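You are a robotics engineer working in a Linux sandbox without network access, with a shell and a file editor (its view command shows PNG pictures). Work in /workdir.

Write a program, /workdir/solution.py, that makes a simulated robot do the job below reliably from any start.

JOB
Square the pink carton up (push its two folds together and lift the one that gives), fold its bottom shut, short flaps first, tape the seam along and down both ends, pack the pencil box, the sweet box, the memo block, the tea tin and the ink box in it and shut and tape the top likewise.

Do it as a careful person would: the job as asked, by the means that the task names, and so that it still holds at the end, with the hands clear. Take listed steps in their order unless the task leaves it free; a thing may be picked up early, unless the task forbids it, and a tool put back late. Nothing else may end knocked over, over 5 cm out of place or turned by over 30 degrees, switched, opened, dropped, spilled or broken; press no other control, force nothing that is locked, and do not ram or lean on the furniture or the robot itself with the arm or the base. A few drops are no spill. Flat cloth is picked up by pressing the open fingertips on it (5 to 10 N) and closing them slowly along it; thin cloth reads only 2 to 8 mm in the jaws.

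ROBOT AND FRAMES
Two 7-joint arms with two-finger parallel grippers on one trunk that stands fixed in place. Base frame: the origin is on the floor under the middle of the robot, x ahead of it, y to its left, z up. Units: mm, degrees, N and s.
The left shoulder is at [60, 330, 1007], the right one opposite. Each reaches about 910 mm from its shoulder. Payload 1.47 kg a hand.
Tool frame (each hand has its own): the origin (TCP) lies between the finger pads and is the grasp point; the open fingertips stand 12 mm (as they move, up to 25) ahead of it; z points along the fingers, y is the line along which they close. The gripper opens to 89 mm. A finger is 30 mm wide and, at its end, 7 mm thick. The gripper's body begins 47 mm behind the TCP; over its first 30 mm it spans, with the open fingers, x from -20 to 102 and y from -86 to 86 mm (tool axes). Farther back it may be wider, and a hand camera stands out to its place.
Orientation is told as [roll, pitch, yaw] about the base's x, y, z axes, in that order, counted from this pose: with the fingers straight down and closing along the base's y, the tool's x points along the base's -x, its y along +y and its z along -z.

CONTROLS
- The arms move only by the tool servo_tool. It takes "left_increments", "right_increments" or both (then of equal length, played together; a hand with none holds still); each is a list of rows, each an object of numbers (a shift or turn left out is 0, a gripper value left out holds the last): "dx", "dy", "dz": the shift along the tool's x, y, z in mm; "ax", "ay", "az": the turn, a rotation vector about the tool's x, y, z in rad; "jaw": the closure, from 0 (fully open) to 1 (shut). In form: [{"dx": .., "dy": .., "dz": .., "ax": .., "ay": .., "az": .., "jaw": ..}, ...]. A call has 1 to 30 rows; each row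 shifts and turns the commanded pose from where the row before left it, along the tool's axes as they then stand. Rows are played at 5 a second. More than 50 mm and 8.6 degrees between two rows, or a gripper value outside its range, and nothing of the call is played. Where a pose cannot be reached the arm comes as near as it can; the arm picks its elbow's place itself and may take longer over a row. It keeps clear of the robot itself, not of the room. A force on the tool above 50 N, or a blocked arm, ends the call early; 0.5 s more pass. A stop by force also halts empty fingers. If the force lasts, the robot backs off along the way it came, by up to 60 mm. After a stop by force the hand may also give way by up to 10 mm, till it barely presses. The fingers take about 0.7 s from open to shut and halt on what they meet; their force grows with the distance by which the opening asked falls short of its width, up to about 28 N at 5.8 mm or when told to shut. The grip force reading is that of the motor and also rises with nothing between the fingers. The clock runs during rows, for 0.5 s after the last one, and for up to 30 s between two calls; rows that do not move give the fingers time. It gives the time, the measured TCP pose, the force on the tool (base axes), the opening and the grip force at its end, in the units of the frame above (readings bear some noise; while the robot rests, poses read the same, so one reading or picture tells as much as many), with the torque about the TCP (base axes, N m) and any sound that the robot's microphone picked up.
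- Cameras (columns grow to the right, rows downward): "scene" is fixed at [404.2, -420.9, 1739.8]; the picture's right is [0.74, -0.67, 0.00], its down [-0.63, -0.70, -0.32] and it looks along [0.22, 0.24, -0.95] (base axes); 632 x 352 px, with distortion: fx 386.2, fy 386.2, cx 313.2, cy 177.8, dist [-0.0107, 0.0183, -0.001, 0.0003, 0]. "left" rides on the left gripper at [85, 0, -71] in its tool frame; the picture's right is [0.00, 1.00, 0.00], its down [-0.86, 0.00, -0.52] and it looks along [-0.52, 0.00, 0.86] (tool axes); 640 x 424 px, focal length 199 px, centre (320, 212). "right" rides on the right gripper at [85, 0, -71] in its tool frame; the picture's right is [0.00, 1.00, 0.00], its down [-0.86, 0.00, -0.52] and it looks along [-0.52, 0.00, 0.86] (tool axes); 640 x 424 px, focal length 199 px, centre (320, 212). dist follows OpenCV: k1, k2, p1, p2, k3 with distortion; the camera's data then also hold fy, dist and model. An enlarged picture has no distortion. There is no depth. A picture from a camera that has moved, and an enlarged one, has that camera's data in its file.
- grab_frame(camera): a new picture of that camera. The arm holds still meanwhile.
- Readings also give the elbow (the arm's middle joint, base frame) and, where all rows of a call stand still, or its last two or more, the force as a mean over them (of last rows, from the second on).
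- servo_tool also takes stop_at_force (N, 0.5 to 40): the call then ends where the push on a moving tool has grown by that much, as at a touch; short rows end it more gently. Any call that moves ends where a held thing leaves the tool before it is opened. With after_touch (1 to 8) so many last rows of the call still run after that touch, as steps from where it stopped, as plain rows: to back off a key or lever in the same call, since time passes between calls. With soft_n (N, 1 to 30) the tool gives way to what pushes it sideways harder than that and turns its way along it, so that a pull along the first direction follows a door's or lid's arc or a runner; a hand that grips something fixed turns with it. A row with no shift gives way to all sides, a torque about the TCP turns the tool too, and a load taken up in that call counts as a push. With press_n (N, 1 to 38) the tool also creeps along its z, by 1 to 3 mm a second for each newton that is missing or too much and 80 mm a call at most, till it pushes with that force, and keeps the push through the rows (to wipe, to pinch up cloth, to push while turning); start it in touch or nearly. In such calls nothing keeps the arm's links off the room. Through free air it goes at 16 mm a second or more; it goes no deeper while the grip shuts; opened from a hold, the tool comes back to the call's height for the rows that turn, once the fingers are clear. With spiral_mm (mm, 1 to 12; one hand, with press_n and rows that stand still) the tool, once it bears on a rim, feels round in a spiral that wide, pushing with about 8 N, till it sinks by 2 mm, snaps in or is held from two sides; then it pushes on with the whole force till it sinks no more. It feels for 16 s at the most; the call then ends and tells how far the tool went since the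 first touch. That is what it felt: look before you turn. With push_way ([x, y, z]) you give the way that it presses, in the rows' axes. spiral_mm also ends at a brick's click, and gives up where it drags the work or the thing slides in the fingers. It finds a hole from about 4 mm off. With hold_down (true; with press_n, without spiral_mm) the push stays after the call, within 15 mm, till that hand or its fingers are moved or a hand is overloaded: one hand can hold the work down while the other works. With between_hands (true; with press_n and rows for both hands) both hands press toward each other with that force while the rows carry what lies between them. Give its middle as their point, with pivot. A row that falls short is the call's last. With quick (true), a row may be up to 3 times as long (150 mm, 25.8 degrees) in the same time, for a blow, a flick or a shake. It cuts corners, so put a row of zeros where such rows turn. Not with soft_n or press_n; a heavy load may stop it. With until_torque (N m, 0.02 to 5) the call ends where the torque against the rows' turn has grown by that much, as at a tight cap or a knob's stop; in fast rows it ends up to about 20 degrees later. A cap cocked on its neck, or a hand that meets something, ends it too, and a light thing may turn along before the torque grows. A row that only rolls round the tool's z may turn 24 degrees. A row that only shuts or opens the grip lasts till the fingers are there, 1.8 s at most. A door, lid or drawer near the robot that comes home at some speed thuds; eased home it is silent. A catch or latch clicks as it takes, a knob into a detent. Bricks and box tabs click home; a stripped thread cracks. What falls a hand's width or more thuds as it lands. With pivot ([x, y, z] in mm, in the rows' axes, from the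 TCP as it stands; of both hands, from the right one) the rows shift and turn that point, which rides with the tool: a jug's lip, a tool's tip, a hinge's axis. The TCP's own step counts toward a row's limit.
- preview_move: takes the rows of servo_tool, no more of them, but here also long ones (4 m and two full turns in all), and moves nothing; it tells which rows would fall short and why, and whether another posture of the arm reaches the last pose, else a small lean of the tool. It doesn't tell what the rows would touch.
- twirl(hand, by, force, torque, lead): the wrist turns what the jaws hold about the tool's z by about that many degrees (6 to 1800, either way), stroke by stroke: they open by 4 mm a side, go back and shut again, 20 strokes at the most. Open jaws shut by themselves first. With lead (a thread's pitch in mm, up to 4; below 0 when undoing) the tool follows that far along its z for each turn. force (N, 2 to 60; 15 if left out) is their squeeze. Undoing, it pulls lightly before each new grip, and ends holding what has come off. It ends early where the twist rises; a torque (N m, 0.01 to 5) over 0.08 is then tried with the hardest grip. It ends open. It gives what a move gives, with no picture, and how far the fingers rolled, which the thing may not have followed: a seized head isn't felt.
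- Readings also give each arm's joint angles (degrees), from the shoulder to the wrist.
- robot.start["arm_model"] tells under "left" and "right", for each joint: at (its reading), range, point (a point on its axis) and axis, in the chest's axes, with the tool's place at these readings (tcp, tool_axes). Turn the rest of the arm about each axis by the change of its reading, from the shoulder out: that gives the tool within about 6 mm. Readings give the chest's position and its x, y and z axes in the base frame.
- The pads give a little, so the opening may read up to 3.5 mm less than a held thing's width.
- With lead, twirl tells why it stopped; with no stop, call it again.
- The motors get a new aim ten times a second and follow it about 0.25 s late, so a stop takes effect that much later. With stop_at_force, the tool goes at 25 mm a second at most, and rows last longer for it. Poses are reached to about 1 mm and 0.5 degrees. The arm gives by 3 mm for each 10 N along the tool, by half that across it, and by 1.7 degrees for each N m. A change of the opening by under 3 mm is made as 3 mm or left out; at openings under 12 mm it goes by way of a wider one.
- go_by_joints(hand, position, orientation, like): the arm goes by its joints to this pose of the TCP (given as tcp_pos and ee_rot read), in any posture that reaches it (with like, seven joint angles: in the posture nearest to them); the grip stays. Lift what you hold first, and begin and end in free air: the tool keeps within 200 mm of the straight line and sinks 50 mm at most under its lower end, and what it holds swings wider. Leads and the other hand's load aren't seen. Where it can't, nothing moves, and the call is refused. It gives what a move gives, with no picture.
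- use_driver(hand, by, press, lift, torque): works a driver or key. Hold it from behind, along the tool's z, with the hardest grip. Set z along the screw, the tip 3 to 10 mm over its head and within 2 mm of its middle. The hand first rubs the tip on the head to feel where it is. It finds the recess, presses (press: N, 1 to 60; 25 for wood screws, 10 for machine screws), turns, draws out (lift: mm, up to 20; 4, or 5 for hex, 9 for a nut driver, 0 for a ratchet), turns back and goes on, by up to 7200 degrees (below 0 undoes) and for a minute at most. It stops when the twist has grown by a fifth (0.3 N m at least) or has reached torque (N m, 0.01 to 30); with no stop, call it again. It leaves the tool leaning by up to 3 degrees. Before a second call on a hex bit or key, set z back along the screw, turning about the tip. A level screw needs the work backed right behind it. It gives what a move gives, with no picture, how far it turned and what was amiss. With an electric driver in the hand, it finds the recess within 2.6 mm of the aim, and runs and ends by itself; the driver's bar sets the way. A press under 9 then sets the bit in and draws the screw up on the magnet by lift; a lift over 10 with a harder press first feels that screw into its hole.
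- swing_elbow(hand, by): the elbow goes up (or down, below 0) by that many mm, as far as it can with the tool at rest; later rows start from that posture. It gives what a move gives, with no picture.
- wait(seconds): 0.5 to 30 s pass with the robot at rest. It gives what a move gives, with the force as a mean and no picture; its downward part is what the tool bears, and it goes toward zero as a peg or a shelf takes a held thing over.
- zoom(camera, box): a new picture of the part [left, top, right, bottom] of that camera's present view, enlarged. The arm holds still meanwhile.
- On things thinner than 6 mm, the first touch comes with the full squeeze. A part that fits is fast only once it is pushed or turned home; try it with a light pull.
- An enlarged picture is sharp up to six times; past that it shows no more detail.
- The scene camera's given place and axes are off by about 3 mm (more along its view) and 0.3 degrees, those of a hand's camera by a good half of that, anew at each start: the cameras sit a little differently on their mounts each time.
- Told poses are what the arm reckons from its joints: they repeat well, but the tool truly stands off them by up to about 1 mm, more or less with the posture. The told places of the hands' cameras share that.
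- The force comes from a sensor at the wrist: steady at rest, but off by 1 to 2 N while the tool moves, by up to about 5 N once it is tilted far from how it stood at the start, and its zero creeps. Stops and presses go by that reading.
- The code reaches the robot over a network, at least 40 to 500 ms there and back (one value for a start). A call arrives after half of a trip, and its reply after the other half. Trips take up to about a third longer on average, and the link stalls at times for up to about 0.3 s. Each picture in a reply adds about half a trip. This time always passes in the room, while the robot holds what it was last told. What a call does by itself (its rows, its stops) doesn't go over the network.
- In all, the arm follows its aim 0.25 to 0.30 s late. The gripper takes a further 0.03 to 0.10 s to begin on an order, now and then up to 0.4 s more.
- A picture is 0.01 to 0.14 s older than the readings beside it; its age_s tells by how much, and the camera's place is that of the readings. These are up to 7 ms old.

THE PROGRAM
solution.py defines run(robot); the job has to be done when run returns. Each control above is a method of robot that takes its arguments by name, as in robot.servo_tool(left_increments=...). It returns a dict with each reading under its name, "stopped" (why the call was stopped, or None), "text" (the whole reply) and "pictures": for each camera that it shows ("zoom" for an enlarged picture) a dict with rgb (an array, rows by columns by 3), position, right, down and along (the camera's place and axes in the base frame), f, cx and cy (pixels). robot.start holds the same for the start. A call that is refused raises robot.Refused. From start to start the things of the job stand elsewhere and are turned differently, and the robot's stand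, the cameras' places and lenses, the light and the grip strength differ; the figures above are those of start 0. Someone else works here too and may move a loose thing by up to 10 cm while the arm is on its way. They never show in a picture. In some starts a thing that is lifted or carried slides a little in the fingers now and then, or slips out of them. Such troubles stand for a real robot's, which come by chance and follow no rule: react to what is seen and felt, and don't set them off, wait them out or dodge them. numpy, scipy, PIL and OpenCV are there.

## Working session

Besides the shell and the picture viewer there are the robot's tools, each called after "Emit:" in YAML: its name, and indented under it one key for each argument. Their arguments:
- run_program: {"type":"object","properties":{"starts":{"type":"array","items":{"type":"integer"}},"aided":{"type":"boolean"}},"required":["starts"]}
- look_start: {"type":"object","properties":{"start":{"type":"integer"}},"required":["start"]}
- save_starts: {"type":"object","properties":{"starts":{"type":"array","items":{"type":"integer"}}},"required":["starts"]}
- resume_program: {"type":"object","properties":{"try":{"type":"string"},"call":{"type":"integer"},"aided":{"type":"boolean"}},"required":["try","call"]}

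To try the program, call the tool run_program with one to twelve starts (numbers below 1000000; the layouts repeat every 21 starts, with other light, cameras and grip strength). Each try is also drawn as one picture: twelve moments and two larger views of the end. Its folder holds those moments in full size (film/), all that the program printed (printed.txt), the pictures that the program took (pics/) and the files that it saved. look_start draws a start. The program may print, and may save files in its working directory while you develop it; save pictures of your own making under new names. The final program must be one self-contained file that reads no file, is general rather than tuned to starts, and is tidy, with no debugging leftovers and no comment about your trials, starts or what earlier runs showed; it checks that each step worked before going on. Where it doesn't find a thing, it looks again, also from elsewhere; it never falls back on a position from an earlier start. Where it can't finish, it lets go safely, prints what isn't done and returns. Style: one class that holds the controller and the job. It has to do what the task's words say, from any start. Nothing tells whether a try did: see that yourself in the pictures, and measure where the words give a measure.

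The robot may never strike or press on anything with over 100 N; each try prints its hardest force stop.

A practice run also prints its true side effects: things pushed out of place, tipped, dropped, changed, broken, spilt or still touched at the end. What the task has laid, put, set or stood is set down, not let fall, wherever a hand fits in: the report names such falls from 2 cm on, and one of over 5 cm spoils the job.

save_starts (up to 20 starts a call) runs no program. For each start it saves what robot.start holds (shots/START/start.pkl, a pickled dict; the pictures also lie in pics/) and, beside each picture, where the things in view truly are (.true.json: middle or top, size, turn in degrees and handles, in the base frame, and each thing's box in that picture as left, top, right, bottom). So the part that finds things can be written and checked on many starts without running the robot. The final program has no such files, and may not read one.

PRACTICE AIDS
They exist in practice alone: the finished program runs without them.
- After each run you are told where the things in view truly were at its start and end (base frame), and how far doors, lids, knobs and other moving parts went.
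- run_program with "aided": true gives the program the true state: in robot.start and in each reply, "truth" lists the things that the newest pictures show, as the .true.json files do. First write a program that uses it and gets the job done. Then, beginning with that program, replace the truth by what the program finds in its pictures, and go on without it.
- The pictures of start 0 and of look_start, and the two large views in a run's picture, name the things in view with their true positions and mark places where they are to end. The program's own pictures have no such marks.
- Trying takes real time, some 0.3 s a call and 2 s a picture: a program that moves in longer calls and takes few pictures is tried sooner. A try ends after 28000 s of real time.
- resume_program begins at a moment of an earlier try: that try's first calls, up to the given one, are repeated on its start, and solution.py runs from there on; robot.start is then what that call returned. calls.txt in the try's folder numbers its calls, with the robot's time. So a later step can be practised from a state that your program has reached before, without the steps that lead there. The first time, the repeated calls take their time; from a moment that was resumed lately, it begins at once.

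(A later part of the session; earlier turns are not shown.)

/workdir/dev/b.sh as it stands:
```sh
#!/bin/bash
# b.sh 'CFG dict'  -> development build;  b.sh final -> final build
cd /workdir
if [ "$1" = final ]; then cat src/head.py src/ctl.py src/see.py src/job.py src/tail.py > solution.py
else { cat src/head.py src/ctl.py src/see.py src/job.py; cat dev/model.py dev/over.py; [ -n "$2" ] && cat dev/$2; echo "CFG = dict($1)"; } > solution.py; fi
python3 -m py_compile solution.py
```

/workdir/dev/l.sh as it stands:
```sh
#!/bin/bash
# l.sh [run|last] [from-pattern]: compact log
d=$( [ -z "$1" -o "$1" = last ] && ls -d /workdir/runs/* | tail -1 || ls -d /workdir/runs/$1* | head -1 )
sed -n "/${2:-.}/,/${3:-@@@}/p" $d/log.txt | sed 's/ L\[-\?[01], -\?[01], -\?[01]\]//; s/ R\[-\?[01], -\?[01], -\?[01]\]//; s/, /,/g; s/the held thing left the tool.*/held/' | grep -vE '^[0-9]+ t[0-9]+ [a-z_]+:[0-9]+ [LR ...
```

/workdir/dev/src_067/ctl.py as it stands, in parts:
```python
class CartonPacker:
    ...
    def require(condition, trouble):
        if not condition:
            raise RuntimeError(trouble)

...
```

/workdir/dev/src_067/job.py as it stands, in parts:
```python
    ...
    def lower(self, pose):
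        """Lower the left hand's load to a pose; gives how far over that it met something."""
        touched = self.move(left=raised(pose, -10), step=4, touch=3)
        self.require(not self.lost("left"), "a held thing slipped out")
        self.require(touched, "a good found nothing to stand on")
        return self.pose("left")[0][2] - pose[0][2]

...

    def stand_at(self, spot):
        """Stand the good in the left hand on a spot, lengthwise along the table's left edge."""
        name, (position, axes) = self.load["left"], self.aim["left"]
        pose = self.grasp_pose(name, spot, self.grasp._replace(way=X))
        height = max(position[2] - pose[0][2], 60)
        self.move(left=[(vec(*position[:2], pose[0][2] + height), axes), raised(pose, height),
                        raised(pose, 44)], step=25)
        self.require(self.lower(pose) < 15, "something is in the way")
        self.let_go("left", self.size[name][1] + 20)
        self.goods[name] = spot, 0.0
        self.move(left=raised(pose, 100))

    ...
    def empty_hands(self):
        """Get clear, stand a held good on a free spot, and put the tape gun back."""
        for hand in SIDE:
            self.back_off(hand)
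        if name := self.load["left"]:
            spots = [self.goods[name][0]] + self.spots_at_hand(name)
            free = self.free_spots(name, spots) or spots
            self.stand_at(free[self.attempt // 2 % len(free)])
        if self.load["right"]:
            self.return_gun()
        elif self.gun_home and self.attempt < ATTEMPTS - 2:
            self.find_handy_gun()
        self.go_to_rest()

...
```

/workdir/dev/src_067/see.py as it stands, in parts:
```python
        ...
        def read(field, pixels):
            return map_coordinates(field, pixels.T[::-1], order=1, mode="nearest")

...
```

```bash
cd /workdir; python3 - <<'E'
p='src/job.py'; s=open(p).read()
s=s.replace('''    def stand_at(self, spot):
        """Stand the good in the left hand on a spot, lengthwise along the table's left edge."""''','''    def stand_at(self, spot, sag=15):
        """Stand the held good, which may hang lower by `sag`, on a spot along the table's left edge."""''')
s=s.replace('''self.require(self.lower(pose) < 15, "something is in the way")''','''self.require(self.lower(pose) < sag, "something is in the way")''')
s=s.replace('''self.stand_at(free[self.attempt // 2 % len(free)])''','''self.stand_at(free[self.attempt // 2 % len(free)], sag=45)''')
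open(p,'w').write(s)
E
dev/sum.sh 067; sed -n 204,465p src/job.py
```

```text
067_start106 487 t1026 0 thuds
   1 to pack the ink box failed: something is in the way
   2 to pack the ink box failed: something is in the way
   3 to pack the ink box failed: something is in the way
   4 to pack the ink box failed: something is in the way
   5 to pack the ink box failed: something is in the way
   6 to pack the ink box failed: something is in the way
   7 to pack the ink box failed: a held thing slipped out
  !! Not done: pack the ink box; fold the top's short flaps; fold the top's long flaps; tape the top
    in: pen[-7,-43,18]2 swe[-76,29,20]-88 mem[74,42,22]-88
067_start113 706 t1390 0 thuds
   1 to move the goods aside failed: the tea tin was missed
   1 to tape the top failed: the tape gun is caught
    in: pen[-6,-38,18]4 swe[-76,34,20]-87 mem[73,48,22]-87 tea[-1,44,22]69 ink[0,-41,49]-89
067_start115 586 t1316 0 thuds
    in: pen[-3,-48,18]7 swe[-80,31,20]-87 mem[69,46,22]-88 tea[-3,36,22]39 ink[-1,-44,49]-2
067_start116 610 t1236 0 thuds
   1 to move the goods aside failed: the sweet box was missed
    in: pen[-7,-43,18]2 swe[-79,33,20]-89 mem[71,42,22]-87 tea[-4,35,22]80 ink[-1,-45,49]-1
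067_start117 624 t1256 0 thuds
   1 to move the goods aside failed: the fingers met something
    in: pen[-4,-46,18]9 swe[-76,28,20]-88 mem[74,38,22]2 tea[-2,35,22]74 ink[0,-43,49]1
067_start119 667 t1536 0 thuds
   1 to move the goods aside failed: the sweet box is not seen
   2 to move the goods aside failed: the sweet box was missed
   3 to move the goods aside failed: the pencil box was missed
    in: pen[-5,-42,18]7 swe[-83,31,20]-89 mem[69,41,22]3 tea[-6,37,22]65 ink[-2,-46,49]-0
067_start52 643 t1365 0 thuds
   1 to move the goods aside failed: the pencil box was missed
   1 to tape the bottom failed: the tape gun has slid
    in: pen[-9,-41,18]1 swe[-76,30,20]-89 mem[74,41,22]-89 tea[-3,37,22]-67 ink[-2,-45,49]0
067_start64 613 t1535 0 thuds
   1 to pack the tea tin failed: the tea tin was missed
   1 to tape the top failed: the right hand cannot reach its aim
    in: pen[-18,-43,18]7 swe[-87,27,20]-82 mem[61,37,22]90 tea[-14,36,22]63 ink[-12,-44,49]90
067_start88 621 t1310 0 thuds
   1 to bend the long top flaps out failed: a long flap stands up
    in: pen[-10,-46,18]2 swe[-75,35,20]88 mem[75,42,22]-90 tea[-5,40,22]20 ink[-2,-43,49]-90
067_start91 656 t1471 0 thuds
   1 to open the carton failed: the carton did not open
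   1 to push the sweet box aside failed: the flap was missed
    in: pen[-6,-40,18]1 swe[-78,30,20]-87 mem[71,41,22]-88 tea[-3,38,22]41 ink[3,-44,49]1
067_start93 125 t226 0 thuds
   1 to move the goods aside failed: something is in the way
   2 to move the goods aside failed: something is in the way
   3 to move the goods aside failed: something is in the way
   4 to move the goods aside failed: something is in the way
   5 to move the goods aside failed: something is in the way
   6 to move the goods aside failed: something is in the way
   7 to move the goods aside failed: something is in the way
  !! Not done: move the goods aside; open the carton; square the carton up; stand it bottom up; fold the bottom's short flaps; fol
067_start94 635 t1448 0 thuds
   1 to bend the long top flaps out failed: a long flap stands up
    in: pen[-8,-42,18]0 swe[-75,31,20]-89 mem[75,40,22]-89 tea[1,36,22]46 ink[2,-43,49]1
    def confirm_carton(self):
        """A last glance from above; fresh measurements overrule it if it objects time and again."""
        self.require(self.attempt > 3 or self.still_there(), "the carton is not where it was seen")

    def close_in(self, **ways):
        """Go the last stretch to the carton by feel, and make sure that nobody has moved it."""
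        touched = self.move(**ways, step=15, touch=8)
        self.require(not touched, "a hand met the carton too early")
        self.confirm_carton()

    def bring_flat_carton(self):
        """Slide the flat carton to the working place."""
        def fingers(point, yaw):
            return tip_at(point + 105 * heading(yaw) + 9 * Z, tool_axes(-Z, heading(yaw + 90)),
                          opening=OPEN)

        for _ in range(6):
            self.go_to_rest()
            self.find_flat()
            if np.linalg.norm(self.centre - FLAT_SPOT) < 20 and abs(self.yaw + 90) < 7:
                return self.look_at_tube(2)
            self.drag("right", fingers(self.centre, self.yaw), fingers(FLAT_SPOT, -90), OPEN)
        raise RuntimeError("the flat carton could not be brought within reach")

    def fold_pose(self, angle, squeeze, lift, across=0.0):
        """The right fingers at the right fold of the carton, when that is open by `angle`."""
        along = heading(self.yaw)
        point = (self.centre + along * (RIGHT_FOLD - squeeze - 150 * (1 - cos(angle)))
                 + Z * (lift + 150 * (sin(angle) - sin(2))) + across * np.cross(Z, along))
        return tip_at(point, tool_axes(-Z, along), -16, 44)

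    def push_folds(self, height):
        """Push the two folds together, and lift the right one from that height over the table."""
        along, right = heading(self.yaw), self.fold_pose

        def left(squeeze, lift, lean=2):
            point = self.centre + along * (LEFT_FOLD + squeeze) + Z * (lift + 32 * (sin(lean) - sin(2)))
            return tip_at(point, leaning(along, lean, -along), -16, 44)

        self.move(left=[left(-30, 200) + (44,), left(-12, 70), left(-12, 25)],
                  right=[right(2, -30, 200) + (44,), right(2, -12, 70), right(2, -12, 25)])
        self.close_in(left=left(-12, 8), right=right(2, -12, 8))
        self.require(self.move(left=left(-12, -6), step=1.5, touch=2), "the table was not felt")
        low = self.pose("left")[0][2] - left(0, 0)[0][2] + 0.8
        self.require(self.move(right=right(2, -12, -6), step=1.5, touch=2), "the table was not felt")
        high = self.pose("right")[0][2] - right(2, 0, 0)[0][2] + height
        plan = ((2, -8), (2, 8), (4, 12), (4, 26), (7, 25), (10, 22), (15, 16), (22, 11), (32, 8))
        self.move(left=[left(squeeze, low) for _, squeeze in plan],
                  right=[right(angle, squeeze, high - max(0, angle - 15) / 6)
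                         for angle, squeeze in plan], step=4)
        if abs(self.force("left") @ along) < 14:
            # The fold has given way.
            plan = ((45, 4, 2), (55, 3, 2), (66, 2, 10), (77, 2, 18), (87, 2, 24))
            lefts = [left(squeeze + 1, low, lean) for _, squeeze, lean in plan]
            rights = [right(angle, squeeze, high - 3 - angle / 22) for angle, squeeze, _ in plan]
            self.move(left=lefts, right=rights, step=6)
            self.wait(7)
            self.move(left=lefts[::-1] + [left(0, low)] * 2,
                      right=[right(angle, squeeze, high - 6) for angle, squeeze in
                             ((82, 0), (77, 0), (66, 0), (55, 0), (45, -2), (35, -5), (25, -12))],
                      step=8)
            self.angle = 31.0
        self.move(left=[left(-14, low + 2), left(-20, 200)],
                  right=[right(25, -25, high), right(25, -35, 160)], step=20)

    def open_tube(self):
        if self.is_flat():
            self.bring_flat_carton()
            self.push_folds((7.5, 9.5, 6.0)[self.attempt % 3])
            self.look_at_tube(self.angle)
        self.require(not self.is_flat(), "the carton did not open")

    def square_up(self):
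        """Pin the lowest flap and bend the carton well past square, so that it stays square."""
        along = heading(self.yaw)
        across = np.cross(Z, along)
        pinning = leaning(across, 65, Z)

        def pin(back, lift):
            return tip_at(self.centre + 20 * along - back * across + lift * Z, pinning, -16, 35)

        def wall(angle):
            point = (self.centre + along * (105 + 133 * cos(angle)) - 20 * across
                     + Z * (1.5 + 133 * sin(angle)))
            return tip_at(point, tool_axes(-Z, along), -16, 44)

        def fold(angle, squeeze=0, lift=-14):
            return self.fold_pose(angle, squeeze, lift, -20)

        entry = [(self.centre - 190 * along - 230 * across + 260 * Z, pinning), pin(215, 110),
                 pin(180, 35), pin(170, 14), pin(112, 11)]
        self.prepare("left", entry)
        self.move(left=[entry[0] + (35,)] + entry[1:3], right=[fold(20, -25, 150) + (44,), fold(20, -20, 60)])
        self.close_in(left=entry[3:], right=[fold(20, -18, 35), fold(20, -14)])
        self.require(self.move(left=pin(112, -8), step=3, touch=4), "the flap was not felt")
        self.move(left=raised(self.pose("left"), -14))
        self.move(right=[fold(angle) for angle in range(20, 86, 5)]
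                  + [wall(angle) for angle in range(95, 136, 5)], step=10)
        self.wait(8)
        self.move(right=[wall(angle) for angle in range(130, 89, -10)]
                  + [fold(angle, -3) for angle in (80, 70, 60)] + [fold(60, -30, 127)], step=15)
        self.move(left=[pin(112, 13), pin(200, 30), entry[1], entry[0]], step=25)
        self.look_at_tube(90)
        self.require(self.angle > 70, "the carton does not stay square")

    # ---------------------------------------------------------- turning it over

    def roll_over(self, start, goal, ways, half, rolls, swing):
        """Clamp the carton between both hands and roll it about the line between them.

        `start` and `goal` are that line's middle, `ways` its yaws, `swing` its top height.
        """
        def pose(hand, share, gap, height):
            line = heading(ways[0] + (ways[1] - ways[0]) * share)
            out = SIDE[hand] * line
            axes = turned(line, rolls[0] + (rolls[1] - rolls[0]) * share) @ leaning(-out, 60, Z)
            middle = start + (goal - start) * share
            return tip_at(vec(*middle[:2], height) + out * (half + gap), axes, 16, 45)

        top = TABLE + swing
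        arc = [(0, start[2] + 20), (0.15, top - 8), (0.3, top), (0.5, top + 2), (0.7, top),
               (0.85, top - 8), (1, goal[2] + 15), (1, goal[2] + 2)]
        for hand in SIDE:
            self.prepare(hand, [pose(hand, 0, 110, TABLE + 280), pose(hand, 0, 50, start[2])]
                         + [pose(hand, share, 0, height) for share, height in arc]
                         + [pose(hand, 1, 110, TABLE + 280)])
        self.move(**{hand: [pose(hand, 0, 110, TABLE + 280) + (53,), pose(hand, 0, 95, start[2] + 50)]
                     for hand in SIDE})
        self.close_in(**{hand: pose(hand, 0, 25, start[2]) for hand in SIDE})
        self.move(**{hand: pose(hand, 0, -8, start[2]) for hand in SIDE}, step=5)
        squeeze = (self.force("left") - self.force("right")) @ heading(ways[0]) / 2
        self.require(squeeze > 4, "the carton is not between the hands")
        self.move(**{hand: [pose(hand, share, -8, height) for share, height in arc]
                     for hand in SIDE}, step=10, turn=4)
        self.move(**{hand: pose(hand, 1, 6, goal[2] + 2) for hand in SIDE}, step=4)
        self.move(**{hand: [pose(hand, 1, 40, goal[2] + 2), pose(hand, 1, 110, TABLE + 280)]
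                     for hand in SIDE})

    def stand_bottom_up(self):
        middle = self.centre + heading(self.yaw) * 75 * cos(self.angle) + HALF_WIDE * Z
        self.roll_over(middle, BOX_SPOT + ON_FLAPS * Z, (self.yaw + 180, 90), HALF_LONG + 1.5,
                       (-40, 50), 160)
        self.centre, self.yaw = BOX_SPOT, -90.0
        self.look_at_box(ON_FLAPS, 0, 0)

    def tip_on_end(self):
        self.roll_over(self.centre + ON_FLAPS * Z, BOX_SPOT + (HALF_LONG + 1.5) * Z,
                       (self.yaw + 90, 90), HALF_WIDE + 1.5, (-62, 28), 176)
        self.centre, self.yaw = BOX_SPOT, 0.0
        self.look_at_end()

    def stand_upright(self):
        # The hands clamp near the walls' upper edge, so that they stay well over the table.
        start = self.centre + (HALF_LONG + 1.5) * Z - 28 * heading(self.yaw)
        self.roll_over(start, PACKING_SPOT + (ON_BOTTOM + 28) * Z, (self.yaw + 90, 90),
                       HALF_WIDE + 1.5, (-62, 28), 148)
        self.centre, self.yaw = PACKING_SPOT, 0.0
        self.look_at_box(ON_BOTTOM, 0, 0)

    # ------------------------------------------------------------------- flaps

    def sides(self):
        """The way from the carton to the left hand: the normal of its walls that is nearest y."""
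        return heading(90 + wrap(self.yaw, 90))

    def stands_at(self, spot, yaw):
        return np.linalg.norm(self.centre - spot) < 25 and abs(self.yaw - yaw) < 7

    def flap_pose(self, hand, half, hinge, angle, lean, gap=0.0, radius=52.0, face=1):
        """Fingertips on the outer (1) or inner (-1) face of the flap on that hand's side."""
        out = SIDE[hand] * self.sides()
        axes = leaning(-out, lean, out)
        board, normal = Z * cos(angle) - out * sin(angle), out * cos(angle) + Z * sin(angle)
        clear = 1.5 + gap + 16 * abs(axes[:, 0] @ normal)
        point = self.centre + half * out + hinge * Z + radius * board + face * clear * normal
        return tip_at(point, axes)

    def pinch_pose(self, level, centre, yaw):
        """The right fingers on both faces of the long flap on the near or right side."""
        out = heading(yaw - 90)
        board = Z * cos(self.flaps[3]) - out * sin(self.flaps[3])
        point = centre + HALF_WIDE * out + (level + LONG_HINGE) * Z + 54 * board
        return point, tool_axes(-board, np.cross(Z, out))

    def take_flap(self, pose, after=()):
        entry = raised(drawn_back(pose, 60), 40)
        self.prepare("right", [entry, pose, *after])
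        self.move(right=[entry + (50,), drawn_back(pose, 60)], step=45)
        self.close_in(right=pose)
        self.require(1.5 < self.jaws("right", 0) < 8, "the flap was missed")

    def leave_flap(self):
        self.jaws("right", 44)
        clear = drawn_back(self.aim["right"], 60)
        self.move(right=[clear, raised(clear, 40)], step=25)

    def swing_to(self, spot, yaw, level):
        """Slide the carton round by a long flap, unless it stands right already."""
        if self.stands_at(spot, yaw):
            return
        arc = [self.pinch_pose(level, self.centre + (spot - self.centre) * share,
                               self.yaw + (yaw - self.yaw) * share) for share in np.linspace(0, 1, 12)]
        self.go_to_rest(["left"])
        self.take_flap(arc[0], arc + [raised(drawn_back(arc[-1], 60), 40)])
        self.move(right=arc, step=12, turn=5)
        self.leave_flap()
        self.centre, self.yaw = spot, yaw
        self.look_again()
        self.require(self.stands_at(spot, yaw), "the carton did not follow the hand")

    def fold_short_flaps(self, level, splay):
        """Card keeps three fifths of a bend, so the flaps are bent far into the carton."""
        def pose(hand, angle, gap=0, radius=52):
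            return self.flap_pose(hand, HALF_LONG, level + SHORT_HINGE, angle,
                                  np.interp(angle, (100, 150), (25, 10)), gap, radius)

        bend = 157 if level == ON_FLAPS else 152
        self.swing_to(BOX_SPOT, -90.0, level)
        self.move(**{hand: pose(hand, 0, 50, 120) + (18,) for hand in SIDE})
        self.close_in(**{hand: pose(hand, 0, 20) for hand in SIDE})
        self.move(**{hand: [pose(hand, angle) for angle in np.linspace(0, bend, 17)]
                     for hand in SIDE}, step=10)
        self.wait(7)
        self.move(**{hand: [pose(hand, angle) for angle in range(140, 59, -20)]
                     + [pose(hand, 50, 70)] for hand in SIDE}, step=18)
        self.require(self.look_at_box(level, 90, -splay)[::2].min() > 45, "a short flap stands up")

    def fold_long_flaps(self, level, splay):
        """These cannot be bent past shut, so they spring back part of the way till they are taped."""
        def pose(hand, angle, gap=0, radius=50):
            # A flap that leans out is met at its edge, and by the fingers' side.
            radius += np.interp(angle, (-50, -30), (12, 0))
            return self.flap_pose(hand, HALF_WIDE, level + LONG_HINGE, angle,
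                                  np.interp(angle, (-30, 0), (45, 30)), gap, radius)

        self.swing_to(SEAM_SPOT, SEAM_YAW, level)
        self.move(**{hand: raised(pose(hand, -splay, 25), 70) + (44,) for hand in SIDE})
        self.close_in(**{hand: pose(hand, -splay, 25) for hand in SIDE})
        self.move(**{hand: [pose(hand, angle) for angle in np.linspace(-splay, 90, 14)]
                     + [pose(hand, 90, -8)] for hand in SIDE}, step=8)
        self.wait(4)
        self.move(**{hand: [pose(hand, angle) for angle in (80, 65, 50, 35)] + [pose(hand, 35, 50)]
                     for hand in SIDE}, step=12)
        self.require(self.look_at_box(level, 90, 53)[1::2].min() > 40, "a long flap stands up")

    def splay_long_flaps(self):
        """Bend the long top flaps outward, to make room for the hand."""
        def pose(hand, angle, gap=0, radius=55):
            return self.flap_pose(hand, HALF_WIDE, ON_BOTTOM + LONG_HINGE, angle, 20, gap, radius, -1)

        self.swing_to(PACKING_SPOT, 0.0, ON_BOTTOM)
        self.move(**{hand: [pose(hand, 0, -20, 130) + (44,), pose(hand, 0, 12, 100)] for hand in SIDE})
        self.close_in(**{hand: pose(hand, 0, 12) for hand in SIDE})
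        self.move(**{hand: [pose(hand, angle) for angle in np.linspace(0, -SPLAY / 0.6, 10)]
                     for hand in SIDE}, step=10)
        self.wait(6)
        self.move(**{hand: [pose(hand, angle) for angle in (-65, -50, -35)] + [pose(hand, -35, 0, 130)]
                     for hand in SIDE}, step=15)
        self.require(self.look_at_box(ON_BOTTOM, 0, -SPLAY)[1::2].max() < -28, "a long flap stands up")

    # ------------------------------------------------------------------ taping
```

```bash
cd /workdir; for r in 94 88; do dev/l.sh 067_start$r 'STAGE 10' 'STAGE 11'; done; echo; dev/l.sh 067_start91 'STAGE 2 ' 'STAGE 3 '; dev/l.sh 067_start91 'STAGE 14 ' 'STAGE 15 '; echo; dev/l.sh 067_start119 'STAGE 1 ' 'STAGE 2 ' | grep -v 'lower:' | head -40
```

```text
== STAGE 10 bend the long top flaps out after call 304 centre [598,-30] yaw 0
  > v069_look_at_box_r [597,-109] 0 [0,-21,0,-11] e[2,1]-0.5 B[l90 r92 f90 b90] T[l0 r0 f-9 b-21]  q0.91
  at splay_long_flaps:1548
  > 70fail front[595,-187,792] yaw180 tilt90 in[595,-111,748] tube91 B[l90 r92 f90 b90] T[l0 r0 f-9 b-21] 
  !! Attempt 1 to bend the long top flaps out failed: a long flap stands up
  > v073_look_at_box_r [598,-109] 0 [0,-20,0,-10] e[3,1]-0.4 B[l90 r92 f90 b90] T[l0 r0 f-9 b-21]  q0.91
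  > v077_look_at_box_r [599,-29] 0 [0,-20,0,-11] e[3,1]-0.5 B[l90 r90 f90 b90] T[l0 r0 f-9 b-21]  q0.89
348 t800 splay_long_flaps:1543 LR L[0,0,4] R[0,-1,6] w44/44
349 t807 splay_long_flaps:1545 w L[1,0,3] R[0,-1,5] w44/44
  > v081_look_at_box_r [599,-57] 0 [1,-38,0,-46] e[3,2]-0.3 B[l90 r90 f90 b90] T[l0 r0 f-40 b-41]  q0.87
== STAGE 11 pack the pencil box after call 354 centre [599,-57] yaw -0
== STAGE 10 bend the long top flaps out after call 295 centre [600,-31] yaw 3
  > v067_look_at_box_r [600,48] 5 [2,-10,2,-21] e[3,0]1.7 B[l92 r90 f90 b90] T[l0 r0 f-20 b-9]  q0.80
  at splay_long_flaps:1548
  > 68fail front[601,-28,792] yaw-177 tilt90 in[597,49,748] tube91 B[l92 r90 f90 b90] T[l0 r0 f-20 b-9] 
  !! Attempt 1 to bend the long top flaps out failed: a long flap stands up
  > v071_look_at_box_r [600,48] 5 [2,-6,1,-23] e[3,-1]2.2 B[l92 r90 f90 b90] T[l0 r0 f-20 b-9]  q0.79
  > v075_look_at_box_r [595,-30] 2 [2,-6,2,-22] e[2,-1]2.0 B[l92 r90 f90 b90] T[l0 r0 f-20 b-9]  q0.81
339 t708 splay_long_flaps:1543 LR L[1,0,5] R[0,1,3] w44/44
340 t715 splay_long_flaps:1545 w L[1,0,5] R[1,1,2] w44/44
  > v079_look_at_box_r [595,-3] 3 [2,-38,2,-41] e[2,-3]0.5 B[l92 r90 f90 b90] T[l0 r0 f-41 b-40]  q0.75
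== STAGE 11 pack the pencil box after call 345 centre [595,-3] yaw 3

== STAGE 2 open the carton after call 71 centre [669,-145] yaw -88
  > v013_find_flat_s [669,-145] -88 e[2,3]0.0
76 t153 drag:1193 R w60/89 STOP row 8 (right hand): 
77 t156 drag:1195 R R[1,-1,4] w60/89
  > v014_find_flat_s [642,-65] -91 e[2,3]0.6
83 t169 drag:1193 R w60/89 STOP row 9 (right hand): 
84 t170 drag:1195 R R[0,-1,5] w60/89
  > v015_find_flat_s [630,-40] -90 e[-1,3]1.4
  > v018_look_at_tube_r [629,-29] -91 tube 6 e[-2,14]0.5 3.7 q0.76
94 t187 close_in:1296 LR R[1,0,2] w44/44
96 t189 push_folds:1332 L w44/44 STOP row 7 (left hand): 
97 t190 push_folds:1334 R w44/44 STOP row 3 (right hand): 
  > v022_look_at_tube_r [630,-55] -90 tube 4 e[-1,-1]-0.3 1.8 q0.89
  at open_tube:1360
  > 23fail front[631,-54,742] yaw-90 tilt0 in[587,-54,818] tube2 B[l0 r0 f0 b0] T[l0 r0 f0 b0] 
  !! Attempt 1 to open the carton failed: the carton did not open
  > v026_look_at_tube_r [630,-55] -90 tube 4 e[-1,-1]-0.4 1.6 q0.85
  > v027_find_flat_s [630,-51] -89 e[-1,3]1.3
  > v030_look_at_tube_r [630,-56] -90 tube 3 e[-1,-2]-0.4 1.2 q0.86
136 t263 push_folds:1332 L w44/44 STOP row 7 (left hand): 
137 t265 push_folds:1334 R w44/44 STOP row 6 (right hand): 
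138 t272 push_folds:1337 LR L[0,12,2] R[1,-11,4] w44/44
139 t273 push_folds:1337 LR L[1,11,2] R[1,-11,4] w44/44
140 t279 push_folds:1345 LR L[0,5,-1] R[1,-2,8] w44/44
141 t287 push_folds:1346 w L[0,4,-1] R[1,-2,8] w44/44
  > v034_look_at_tube_r [631,-58] -90 tube 32 e[0,-1]-0.1 1.0 q0.79
== STAGE 3 square the carton up after call 147 centre [631,-58] yaw -90
== STAGE 14 push the sweet box aside after call 401 centre [600,-34] yaw -2
402 t899 take_flap:1477 R R[1,0,2] w49/50
403 t902 close_in:1296 R R[2,1,4] w49/50
405 t905 take_flap:1479 R R[1,0,2] w49/0
  at push_aside:1869 take_flap:1479
  > 93fail front[599,-110,792] yaw-180 tilt90 in[599,-33,748] tube91 B[l90 r90 f90 b90] T[l0 r0 f-41 b-42] 
  !! Attempt 1 to push the sweet box aside failed: the flap was missed
410 t907 let_go:1186 L R[1,0,2] w61/0
411 t909 back_off:1923 L R[1,0,2] w61/0
412 t910 back_off:1923 L R[1,0,2] w61/0
413 t911 back_off:1923 L R[1,0,2] w61/0
414 t913 let_go:1186 R R[1,0,2] w61/12
415 t914 back_off:1923 R R[2,0,2] w61/12
416 t916 back_off:1923 R R[1,0,2] w61/12
417 t919 back_off:1923 R R[1,0,2] w61/12
418 t923 go_to_rest:441 l R[1,0,2] w61/12
419 t925 go_to_rest:441 r R[1,0,2] w61/12
420 t928 watch:885 LR R[2,0,2] w89/89
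  > v096_look_at_box_r [600,-34] -1 [2,-46,0,-41] e[1,-1]-0.5 B[l90 r90 f90 b90] T[l0 r0 f-41 b-42]  q0.80
    in: pen[-8,-40,18]1 swe[-21,31,19]89tilt7
424 t934 take_flap:1477 R R[1,0,2] w89/50
425 t937 close_in:1296 R R[1,1,2] w89/50
427 t939 take_flap:1479 R R[2,1,4] w89/3
428 t945 push_aside:1872 L R[0,0,4] w0/3
429 t947 push_aside:1874 L R[0,0,5] w0/3
430 t953 push_aside:1875 L R[2,1,2] w0/3 STOP row 22 (left hand): 
431 t955 push_aside:1874 L R[1,1,2] w0/3
432 t960 push_aside:1875 L R[1,0,2] w0/3
433 t963 push_aside:1876 L R[0,1,2] w0/3
434 t964 push_aside:1877 L R[0,0,2] w0/3
435 t967 push_aside:1879 L R[1,1,2] w0/3
437 t970 leave_flap:1484 R R[2,1,2] w0/44
438 t972 rise:434 L R[2,1,2] w0/44
439 t976 prepare:425 L R[2,1,2] w0/44
440 t981 prepare:426 l R[1,1,2] w0/44
441 t984 watch:885 LR R[1,1,2] w88/89
  > v100_look_at_box_r [600,-35] -1 [2,-46,1,-41] e[1,0]-1.2 B[l90 r90 f90 b90] T[l0 r0 f-41 b-42]  q0.72
    in: pen[-7,-39,18]0 swe[-77,30,20]-88
== STAGE 15 pack the memo block after call 444 centre [600,-35] yaw -1

== STAGE 1 move the goods aside after call 24 centre [608,-48] yaw -90
  > v006_find_flat_s [640,-97] -86 e[3,-4]0.6
27 t48 look_down:788 L L[1,0,2] w89/89
29 t51 look_down:788 L L[1,0,2] w89/89
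  > v022_survey_goods_s edge 452.0 pen[836,114]40 e[-3,0]1 swe[749,144]5 e[169,-69]35 mem[729,139]7 e[0,0]3 tea[521,49]45 e[1,-2]0 ink[842,-39]172 e[1
  > v023_sight_good_l tea[519,51]111 e[-1,0]0 
  > v024_sight_good_l mem[729,138]94 e[0,-1]-0 
  > v025_sight_good_l swe[749,144]5 e[169,-69]35 MISSED
  at clear_table:1286 park:1268 pick:1165
  > 26fail front[637,-93,742] yaw-87 tilt0 in[592,-96,818] tube2 B[l0 f0 b0] T[l0 f0 b0] 
  !! Attempt 1 to move the goods aside failed: the sweet box is not seen
  > v027_find_flat_s [641,-97] -87 e[4,-4]0.4
82 t144 look_down:788 L L[1,0,2] w89/89
84 t147 look_down:788 L L[0,0,2] w89/89
  > v030_look_down_l edge 452.0 pen[835,119]31 e[-4,5]-8 swe[580,213]149 e[0,0]-1 mem[626,407]0 e[-1,2]0 tea[714,323]72 e[-1,0]0 ink[842,-39]172 e[1,0
  > v031_sight_good_l swe[579,212]150 e[-1,-1]0 
  at clear_table:1286 park:1268 pick:1174
  > 32fail front[637,-93,742] yaw-87 tilt0 in[592,-96,818] tube2 B[l0 f0 b0] T[l0 f0 b0] 
  !! Attempt 2 to move the goods aside failed: the sweet box was missed
  > v033_find_flat_s [641,-97] -87 e[4,-4]0.4
107 t186 look_down:788 L L[1,0,2] w89/89
  > v035_look_down_l edge 452.0 pen[835,116]37 e[-4,2]-2 swe[631,185]153 e[-1,1]4 mem[626,407]0 e[-1,2]0 tea[715,323]72 e[0,0]0 ink[842,-39]172 e[1,0]
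  > v036_sight_good_l swe[631,183]150 e[-1,-1]1 
  > v037_sight_good_l pen[841,115]39 e[2,1]0 
121 t215 pick:1173 L w60/89 | left OOR: row 6 (row 6: the arm is stretched; short by 5.0 mm and 0.0 degrees)
  at clear_table:1286 park:1268 pick:1174
  > 38fail front[637,-93,742] yaw-87 tilt0 in[592,-96,818] tube2 B[l0 f0 b0] T[l0 f0 b0] 
  !! Attempt 3 to move the goods aside failed: the pencil box was missed
129 t224 back_off:1923 L w12/89 | left OOR: row 9 (row 9: the arm is stretched; short by 20.0 mm and 0.0 degrees)
  > v039_find_flat_s [641,-97] -87 e[4,-4]0.4
139 t248 look_down:788 L L[1,0,2] w89/89
  > v041_look_down_l edge 452.0 pen[835,116]38 e[-4,2]-1 swe[548,407]0 e[-2,1]0 mem[626,407]0 e[-1,2]0 tea[715,323]74 e[0,0]0 ink[842,-39]172 e[1,0]0
142 t256 drag:1193 L L[0,0,2] w22/89 STOP row 13 (left hand): 
143 t259 drag:1195 L L[2,-1,3] w22/89
  > v043_look_down_l edge 452.0 pen[723,144]41 e[-1,-1]2 swe[548,407]0 e[-2,1]0 mem[626,407]0 e[-1,2]0 tea[715,323]42 e[0,0]-0 ink[842,-39]172 e[1,0]0
  > v044_sight_good_l pen[723,145]39 e[-1,0]0 
159 t298 drag:1191 L L[1,0,2] w22/89
160 t301 drag:1193 L L[1,0,2] w22/89 STOP row 10 (left hand): 
161 t304 drag:1195 L L[2,0,4] w22/89
163 t308 rise:434 L L[1,0,2] w22/89
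```

```bash
cd /workdir; dev/l.sh 067_start64 'STAGE 21' '!! Att' | tail -12; dev/l.sh 067_start113 'STAGE 21' '!! Att' | tail -12; dev/l.sh 067_start117 'STAGE 1 ' '!! Att' | tail -6; sed -n 466,727p src/job.py
```

```text
521 t1354 take_gun:1669 R L[-1,-1,15] R[0,2,-5] w63/22
  > v116_sight_grip_r [40.9  2.5 41.6] true handle [1,0,-1] centre [0,0,0]
523 t1359 run_tape:1764 LR L[0,-2,13] R[-1,2,-6] w63/22
  > v117_sight_grip_r [41.9  2.  41.8] true handle [0,0,0] centre [0,0,0]
532 t1374 run_tape:1772 R L[0,-1,13] R[3,1,0] w63/22 | heard: rip
537 t1383 run_tape:1777 L R[-1,1,-2] w62/22 STOP row 3 (left hand): held
538 t1386 run_tape:1777 LR R[0,1,2] w62/22
539 t1390 run_tape:1778 L L[-5,1,17] R[0,1,2] w63/22
574 t1452 run_tape:1792 R L[-1,-1,18] R[-6,4,-5] w62/22 | right OOR: row 2 (row 2: joint 2,7 at its end (1 is at the shoulder); short by 5.0 mm and 2.
  at tape:1810 run_tape:1792 move:345 play:383
  > 118fail front[610,-124,792] yaw165 tilt90 in[631,-50,748] tube90 B[l90 r90 f90 b90] T[l90 r90 f90 b90] 
  !! Attempt 1 to tape the top failed: the right hand cannot reach its aim
  > v119_sight_gun_r ([586,-634],8,1) e[-2,1]0.5
542 t1100 take_gun:1663 R L[-1,0,16] w65/49
543 t1103 take_gun:1664 R L[-1,-1,16] w65/49
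544 t1104 take_gun:1664 R L[-1,-1,16] w65/22
  > v120_sight_grip_r [40.6  2.  41.7] true handle [3,-1,-1] centre [2,-2,-1]
546 t1110 take_gun:1669 R L[-1,-1,16] R[0,0,-4] w65/22
  > v121_sight_grip_r [39.9  1.5 45.6] true handle [4,2,5] centre [4,1,0]
548 t1114 run_tape:1764 LR L[0,-1,15] R[0,0,-4] w65/22
  > v122_sight_grip_r [40.6  0.6 45.7] true handle [5,2,5] centre [4,2,-1]
558 t1126 run_tape:1772 R L[-1,-1,16] R[6,-1,1] w65/23 | heard: rip
  > 123fail front[614,-120,792] yaw164 tilt90 in[634,-48,748] tube91 B[l90 r90 f90 b90] T[l90 r90 f90 b90] 
  !! Attempt 1 to tape the top failed: the tape gun is caught
81 t113 lower:1179 L w52/89 STOP row 13 (left hand): 
  > v038_sight_good_l swe[763,193]33 e[-1,-1]1 
87 t123 pick:1173 L L[0,1,2] w62/89 STOP row 8 (left hand): 
  at clear_table:1286 park:1268 pick:1173
  > 39fail front[631,-117,742] yaw-85 tilt0 in[587,-120,818] tube2 B[l0 f0 b0] T[l0 f0 b0] 
  !! Attempt 1 to move the goods aside failed: the fingers met something
    @staticmethod
    def gun_grip(frame, origin, grip):
        """The hand's pose on the handle of a gun that has these axes and origin."""
        return origin + frame @ vec(grip[0], 0, grip[1]), frame @ leaning(X, grip[2], X)

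    def gun_axes(self, lean):
        """The gun's axes over the seam, its handle leaning toward the robot's end."""
        travel = -heading(self.yaw)
        head, side = -Z * cos(lean) - travel * sin(lean), np.cross(Z, travel)
        return np.column_stack([head, np.cross(side, head), side])

    def roller_at(self, point, lean):
        """The hand's pose that puts the roller at a point."""
        frame = self.gun_axes(lean)
        return self.gun_grip(frame, point - frame @ ROLLER, self.grip)

    def lying_grip(self, middle, yaw):
        return self.gun_grip(turned(Z, yaw), middle + GUN_HEIGHT * Z, self.grip)

    def gun_swing(self, middle, yaw):
        """The hand's way from the lying gun to the upright one; the heavy head stays low."""
        lying = middle + turned(Z, yaw) @ ROLLER + (GUN_HEIGHT + 20) * Z, turned(Z, yaw)
        upright = GUN_SPOT + vec(0, 40, 45), self.gun_axes(3)
        way = [between(lying, upright, share) for share in np.linspace(0, 1, 7)]
        return [self.gun_grip(frame, roller - frame @ ROLLER, self.grip) for roller, frame in way]

    def slide_gun(self, hub):
        """Slide the tape gun by its roll, whose top is at `hub`, to free room."""
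        for tilt, way in product((0, 25, 45), map(heading, range(0, 360, 30))):
            start, goal = (tip_at(point, leaning(way, tilt, way), -16 * (tilt > 0), 80)
                           for point in (hub, vec(*GUN_SPOT[:2], hub[2])))
            path = [raised(start, 100), start, goal]
            if self.clear_of_carton(path, 0) and self.best_posture("right", path, wide=False)[0] > 10:
                return self.drag("right", start, goal, 80)
        raise RuntimeError("the tape gun is out of reach")

    def lead_gun(self, path, width=22):
        """Grip a part of the gun, so wide, at the first pose, lead it through the others and let go."""
        self.prepare("right", [raised(path[0], 100), *path], plain=True)
        self.move(right=[raised(path[0], 100) + (width + 33,), raised(path[0], 50)], step=45)
        if not self.move(right=path[0], step=5, touch=6) and abs(self.jaws("right", 0) - width) < 8:
            self.move(right=path[1:], step=14, turn=6)
        self.jaws("right", width + 33)
        clear = drawn_back(self.aim["right"], 60)
        self.move(right=[clear, raised(clear, 50)], step=15)

    def lay_gun_down(self, middle, yaw):
        """Grip the roll of a gun that stands on its edge, and tip it over in free room."""
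        along = heading(yaw)
        for sense, lean in product((1, -1), (0, 20, 35)):
            axes, way = leaning(along, lean, -along), heading(yaw - 90 * sense)
            turns = [turned(along, sense * angle) for angle in (0, 25, 50)]
            path = [(middle + 131 * along + 88 * Z, axes)]
            path += [(GUN_SPOT - 30 * way + turn @ (88 * Z - 27 * way), turn @ axes) for turn in turns]
            if self.best_posture("right", [raised(path[0], 100), *path], wide=False)[0] > 10:
                return self.lead_gun(path, 55)
        raise RuntimeError("the tape gun is out of reach")

    def drag_gun(self, middle, yaw, side, goal, goal_yaw):
        """Slide the lying gun to a goal by its handle, and turn it in free room on the way."""
        turning = [(GUN_SPOT - 120 * heading(angle), angle)
                   for angle in yaw + wrap(goal_yaw - yaw) * np.linspace(0, 1, 7)]
        places = [(middle, yaw), *turning, (goal, goal_yaw)]
        for camera in (1, -1):
            path = [(place + 15 * heading(angle) + GUN_HEIGHT * Z, tool_axes(-Z, camera * heading(angle)))
                    for place, angle in places]
            if self.clear_of_carton(path[:1], 0) and self.best_posture("right", path, wide=False)[0] > 0:
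                return self.lead_gun(path)
        self.slide_gun(middle + turned(Z, yaw) @ (HUB * (1, side, 1)) + GUN_HEIGHT * Z)

    def turn_gun_over(self, middle, yaw):
        """Turn the gun end over end: it rises with the hand, and pivots in the fingers going down."""
        way = heading(yaw)
        self.lead_gun([(middle + ahead * way + height * Z, leaning(way, lean, way))
                       for ahead, height, lean in SOMERSAULT])

    def find_handy_gun(self):
        """Find the tape gun; if it has fallen, first bring it back to where it was taken from."""
        def lies_at(goal, goal_yaw):
            return np.linalg.norm(middle - goal) < 45 and abs(wrap(yaw - goal_yaw)) < 13

        crosswise = GUN_SPOT - 130 * heading(72), 72
        for _ in range(8):
            middle, yaw, side = self.find_gun()
            goal = (self.gun_home or (middle, yaw)) if side > 0 else crosswise
            if side == 0:
                self.lay_gun_down(middle, yaw)
            elif not lies_at(*goal):
                self.drag_gun(middle, yaw, side, *goal)
            elif side < 0:
                self.turn_gun_over(middle, yaw)
            else:
                self.gun_home = None
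                return middle, yaw
        raise RuntimeError("the tape gun does not lie handy")

    def take_gun(self, after):
        """Grip the tape gun, in a posture that also suits the poses `after` it, and stand it up."""
        for _ in range(4):
            found = self.find_handy_gun()
            for _ in range(3):
                above = raised(self.lying_grip(*found), 140)
                self.prepare("right", [above, raised(above, -140), *self.gun_swing(*found), *after])
                self.move(right=above, step=45)
                self.settle("right")
                expected, found = found, self.sight_gun(*found)
                if found is None or np.linalg.norm(found[0] - expected[0]) < 25:
                    break
            if found is None:
                continue
            grip = self.lying_grip(*found)
            self.move(right=[raised(grip, 70) + (49,), raised(grip, 55)])
            if not self.move(right=grip, step=5, touch=6) and 17 < self.jaws("right", 0) < 27:
                seen = self.sight_grip()
                if seen is not None and (np.abs(seen - GUN_GRIP) < (10, 14, 7)).all():
                    self.load["right"], self.gun_home = "tape gun", found
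                    self.grip_error = seen - GUN_GRIP
                    self.move(right=self.gun_swing(*found), step=22)
                    return
            self.jaws("right", 49)
            self.move(right=raised(grip, 140))
        raise RuntimeError("the tape gun could not be taken")

    def check_grip(self):
        """Follow the gun as it slides in the fingers; it must still be held well."""
        seen = self.sight_grip()
        self.require(seen is not None, "the tape gun is not seen in the hand")
        self.grip = seen - self.grip_error
        self.require((np.abs(self.grip - GUN_GRIP) < (14, 8, 7)).all(), "the tape gun has slid")

    def return_gun(self):
        with suppress(RuntimeError):
            self.check_grip()
        self.move(right=self.gun_swing(*self.gun_home)[::-1], step=25)
        grip = self.lying_grip(*self.gun_home)
        self.move(right=raised(grip, -4), step=3, touch=5)
        self.require(not self.lost("right"), "a held thing slipped out")
        self.let_go("right", 49)
        self.gun_home, self.grip = None, GUN_GRIP
        self.move(right=[raised(grip, 60), raised(grip, 200)])

    def seam(self, level, k, height, across=0.0):
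        """A point by its place along the seam toward the robot, over the top, and to the left."""
        return (self.centre - k * heading(self.yaw) + across * heading(self.yaw + 90)
                + (level + LONG_HINGE + 1.5 + height) * Z)

    def seam_corners(self, level):
        """The right hand's poses at the corners of the roller's way."""
        end = HALF_LONG + 1.5 + ROLLER_RADIUS
        return [self.roller_at(self.seam(level, k, height), lean)
                for k, height, lean in ((-end, -55, 3), (-end, 12, 3), (end, 12, 55), (end, -55, 55))]

    def tilt_offset(self, point):
        """By how much the empty right hand's force reading changes between the gun's two leans."""
        poses, forces = [self.roller_at(point, lean) for lean in (3, 55)], []
        self.prepare("right", poses)
        for pose in poses:
            self.move(right=pose, step=45)
            forces.append(self.force("right"))
        return forces[1] - forces[0]

    def roller_force(self, lean):
        """The force on the roller: the reading less that of the gun in free air."""
        upright, offset = self.gun_tare
        force = self.force("right") - upright - offset * (lean - 3) / 52
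        self.require(np.linalg.norm(force) < 18 and 17 < self.opening("right") < 28,
                     "the tape gun is caught")
        return force

    def press_roller(self, point, lean, normal, push, learn=True):
        """Bring the roller to a point of a surface, and learn from the force where that lies."""
        frame = self.gun_axes(lean)
        give = frame @ (GUN_GIVE * (normal @ frame))
        self.move(right=self.roller_at(point + self.drift - push * give, lean), step=4, turn=2)
        force = self.roller_force(lean)
        excess = max(force @ normal, np.linalg.norm(force) - 2) - push
        if learn and (excess > 0 or self.opening("right") < 24):
            self.drift = self.drift + normal * (normal @ give) * np.clip(0.9 * excess, -3, 4)
        return push + excess

    def meet_surface(self, point, lean, normal, push, tolerance=1.3):
        for _ in range(12):
            if abs(self.press_roller(point, lean, normal, push) - push) < tolerance:
                return
        raise RuntimeError("the roller does not bear on the carton")

    def run_tape(self, level):
        """With the gun, run tape up the far end, along the seam and down the near end, and cut it."""
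        along, end = heading(self.yaw), HALF_LONG + 1.5 + ROLLER_RADIUS
        place = partial(self.seam, level)

        def gun(k, height, lean, across=0.0):
            return self.roller_at(place(k, height, across) + self.drift, lean)

        def hold(height, opening=62):
            """The left fingers astride the seam, one on each long flap."""
            return tip_at(place(50, height), leaning(heading(self.yaw - 30), 35, Z), -16, 62) + (opening,)

        def anchor(height, across=58):
            """The left fingers beside the tape's way."""
            return tip_at(place(10, height, across), leaning(heading(self.yaw - 90), 55, Z), -16, 62)

        self.drift = np.zeros(3)
        offset = self.tilt_offset(place(-60, 40, -260))
        self.prepare("left", [hold(130)[:2], hold(0)[:2], anchor(50, 90), anchor(0)])
        self.move(left=[hold(130, 80), hold(75, 80)])
        self.close_in(left=hold(44, 80))
        self.move(left=[hold(30, 75), hold(15, 66), hold(0), hold(-13)], step=5)
        self.require(self.force("left")[2] > 8, "the long flaps were missed")

        self.take_gun(self.seam_corners(level))
        self.check_grip()
        self.move(left=hold(-13), right=[gun(-end - 22, -55, 3, -170), gun(-end - 22, -55, 3),
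                                         gun(-end - 10, -55, 3)])
        self.check_grip()
        self.gun_tare = self.force("right"), offset
        self.drift = 5 * along
        self.meet_surface(place(-end, -55), 3, along, WALL_PUSH)
        for height in (-42, -29, -16, -4):
            self.press_roller(place(-end, height), 3, along, WALL_PUSH)
        self.move(right=[gun(11 - end, 7.5, 3), gun(18 - end, 7.5, 3)], step=2)
        for k in (-100, -92, -80, -65):
            self.press_roller(place(k, ROLLER_RADIUS), 3, Z, TOP_PUSH)

        # The tape holds the flaps by now, and the left hand makes way.
        self.move(left=[hold(30), anchor(50, 90), anchor(15)], step=20)
        self.move(left=anchor(-12), step=3)
        self.meet_surface(place(-65, ROLLER_RADIUS), 3, Z, TOP_PUSH)
        for k, lean in zip(np.linspace(-50, 96, 11), np.linspace(8, 55, 11)):
            self.press_roller(place(k, ROLLER_RADIUS), lean, Z, TOP_PUSH)
        while self.press_roller(place(k, ROLLER_RADIUS), 55, Z, TOP_PUSH, learn=False) > 2.5:
            self.require(k < end + 15, "the roller did not pass the near edge")
            k += 2
        self.drift = self.drift - along * (k + 10 - end)
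        # The slanting gun would wedge itself on the edge if it went on under too much force.
        for height in (-6, -11, -17, -24):
            self.meet_surface(place(end, height), 55, -along, WALL_PUSH, 2.0)
        for height in (-34, -44, -55):
            self.press_roller(place(end, height), 55, -along, WALL_PUSH)
        # Tilting the gun up brings the blade to the wall.
        self.move(right=gun(end - 5, -52, 35), turn=2)
        self.move(right=gun(end + 8, -52, 30), step=3, turn=2)
        self.move(right=[gun(end + 40, -50, 30), gun(end + 30, -30, 25, -170), gun(0, -40, 3, -260)])
        self.return_gun()
        self.move(left=[anchor(10), anchor(80, 120)], step=15)

    def tape(self, level):
        if self.attempt and self.is_taped(level):
            return
        self.grip = GUN_GRIP
        if (not self.stands_at(SEAM_SPOT, SEAM_YAW)
                or self.best_posture("right", self.seam_corners(level))[0] < -20):
            height = max(level, ON_BOTTOM + 28)
            self.roll_over(self.centre + height * Z, SEAM_SPOT + height * Z,
                           (self.yaw + 90, SEAM_YAW + 90), HALF_WIDE + 1.5, (-40, -40), height + 24)
            self.centre, self.yaw = SEAM_SPOT, SEAM_YAW
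            self.look_again()
        self.go_to_rest(["left"])
        self.run_tape(level)
        self.go_to_rest()
        self.require(self.is_taped(level), "the tape does not lie as it should")
```

```bash
cd /workdir; cat > dev/s6.py <<'E'

def sagging(d):
    plain, done = d.pick, []
    def pick(name, grasp, after):
        if name in done or name not in ("ink box", "tea tin"): return plain(name, grasp, after)
        done.append(name); plain(name, grasp._replace(height=grasp.height + 21), after); d.grasp = grasp
    d.pick = pick
E
dev/b.sh 'to=1, setup=sagging' s6.py; grep -c "" solution.py; grep -h "bend the long top flaps out failed" runs/0[4-6]*/log.txt | wc -l; grep -l "STAGE 10 " runs/0[4-6]*/log.txt | wc -l
```

```text
2148
10
60
```

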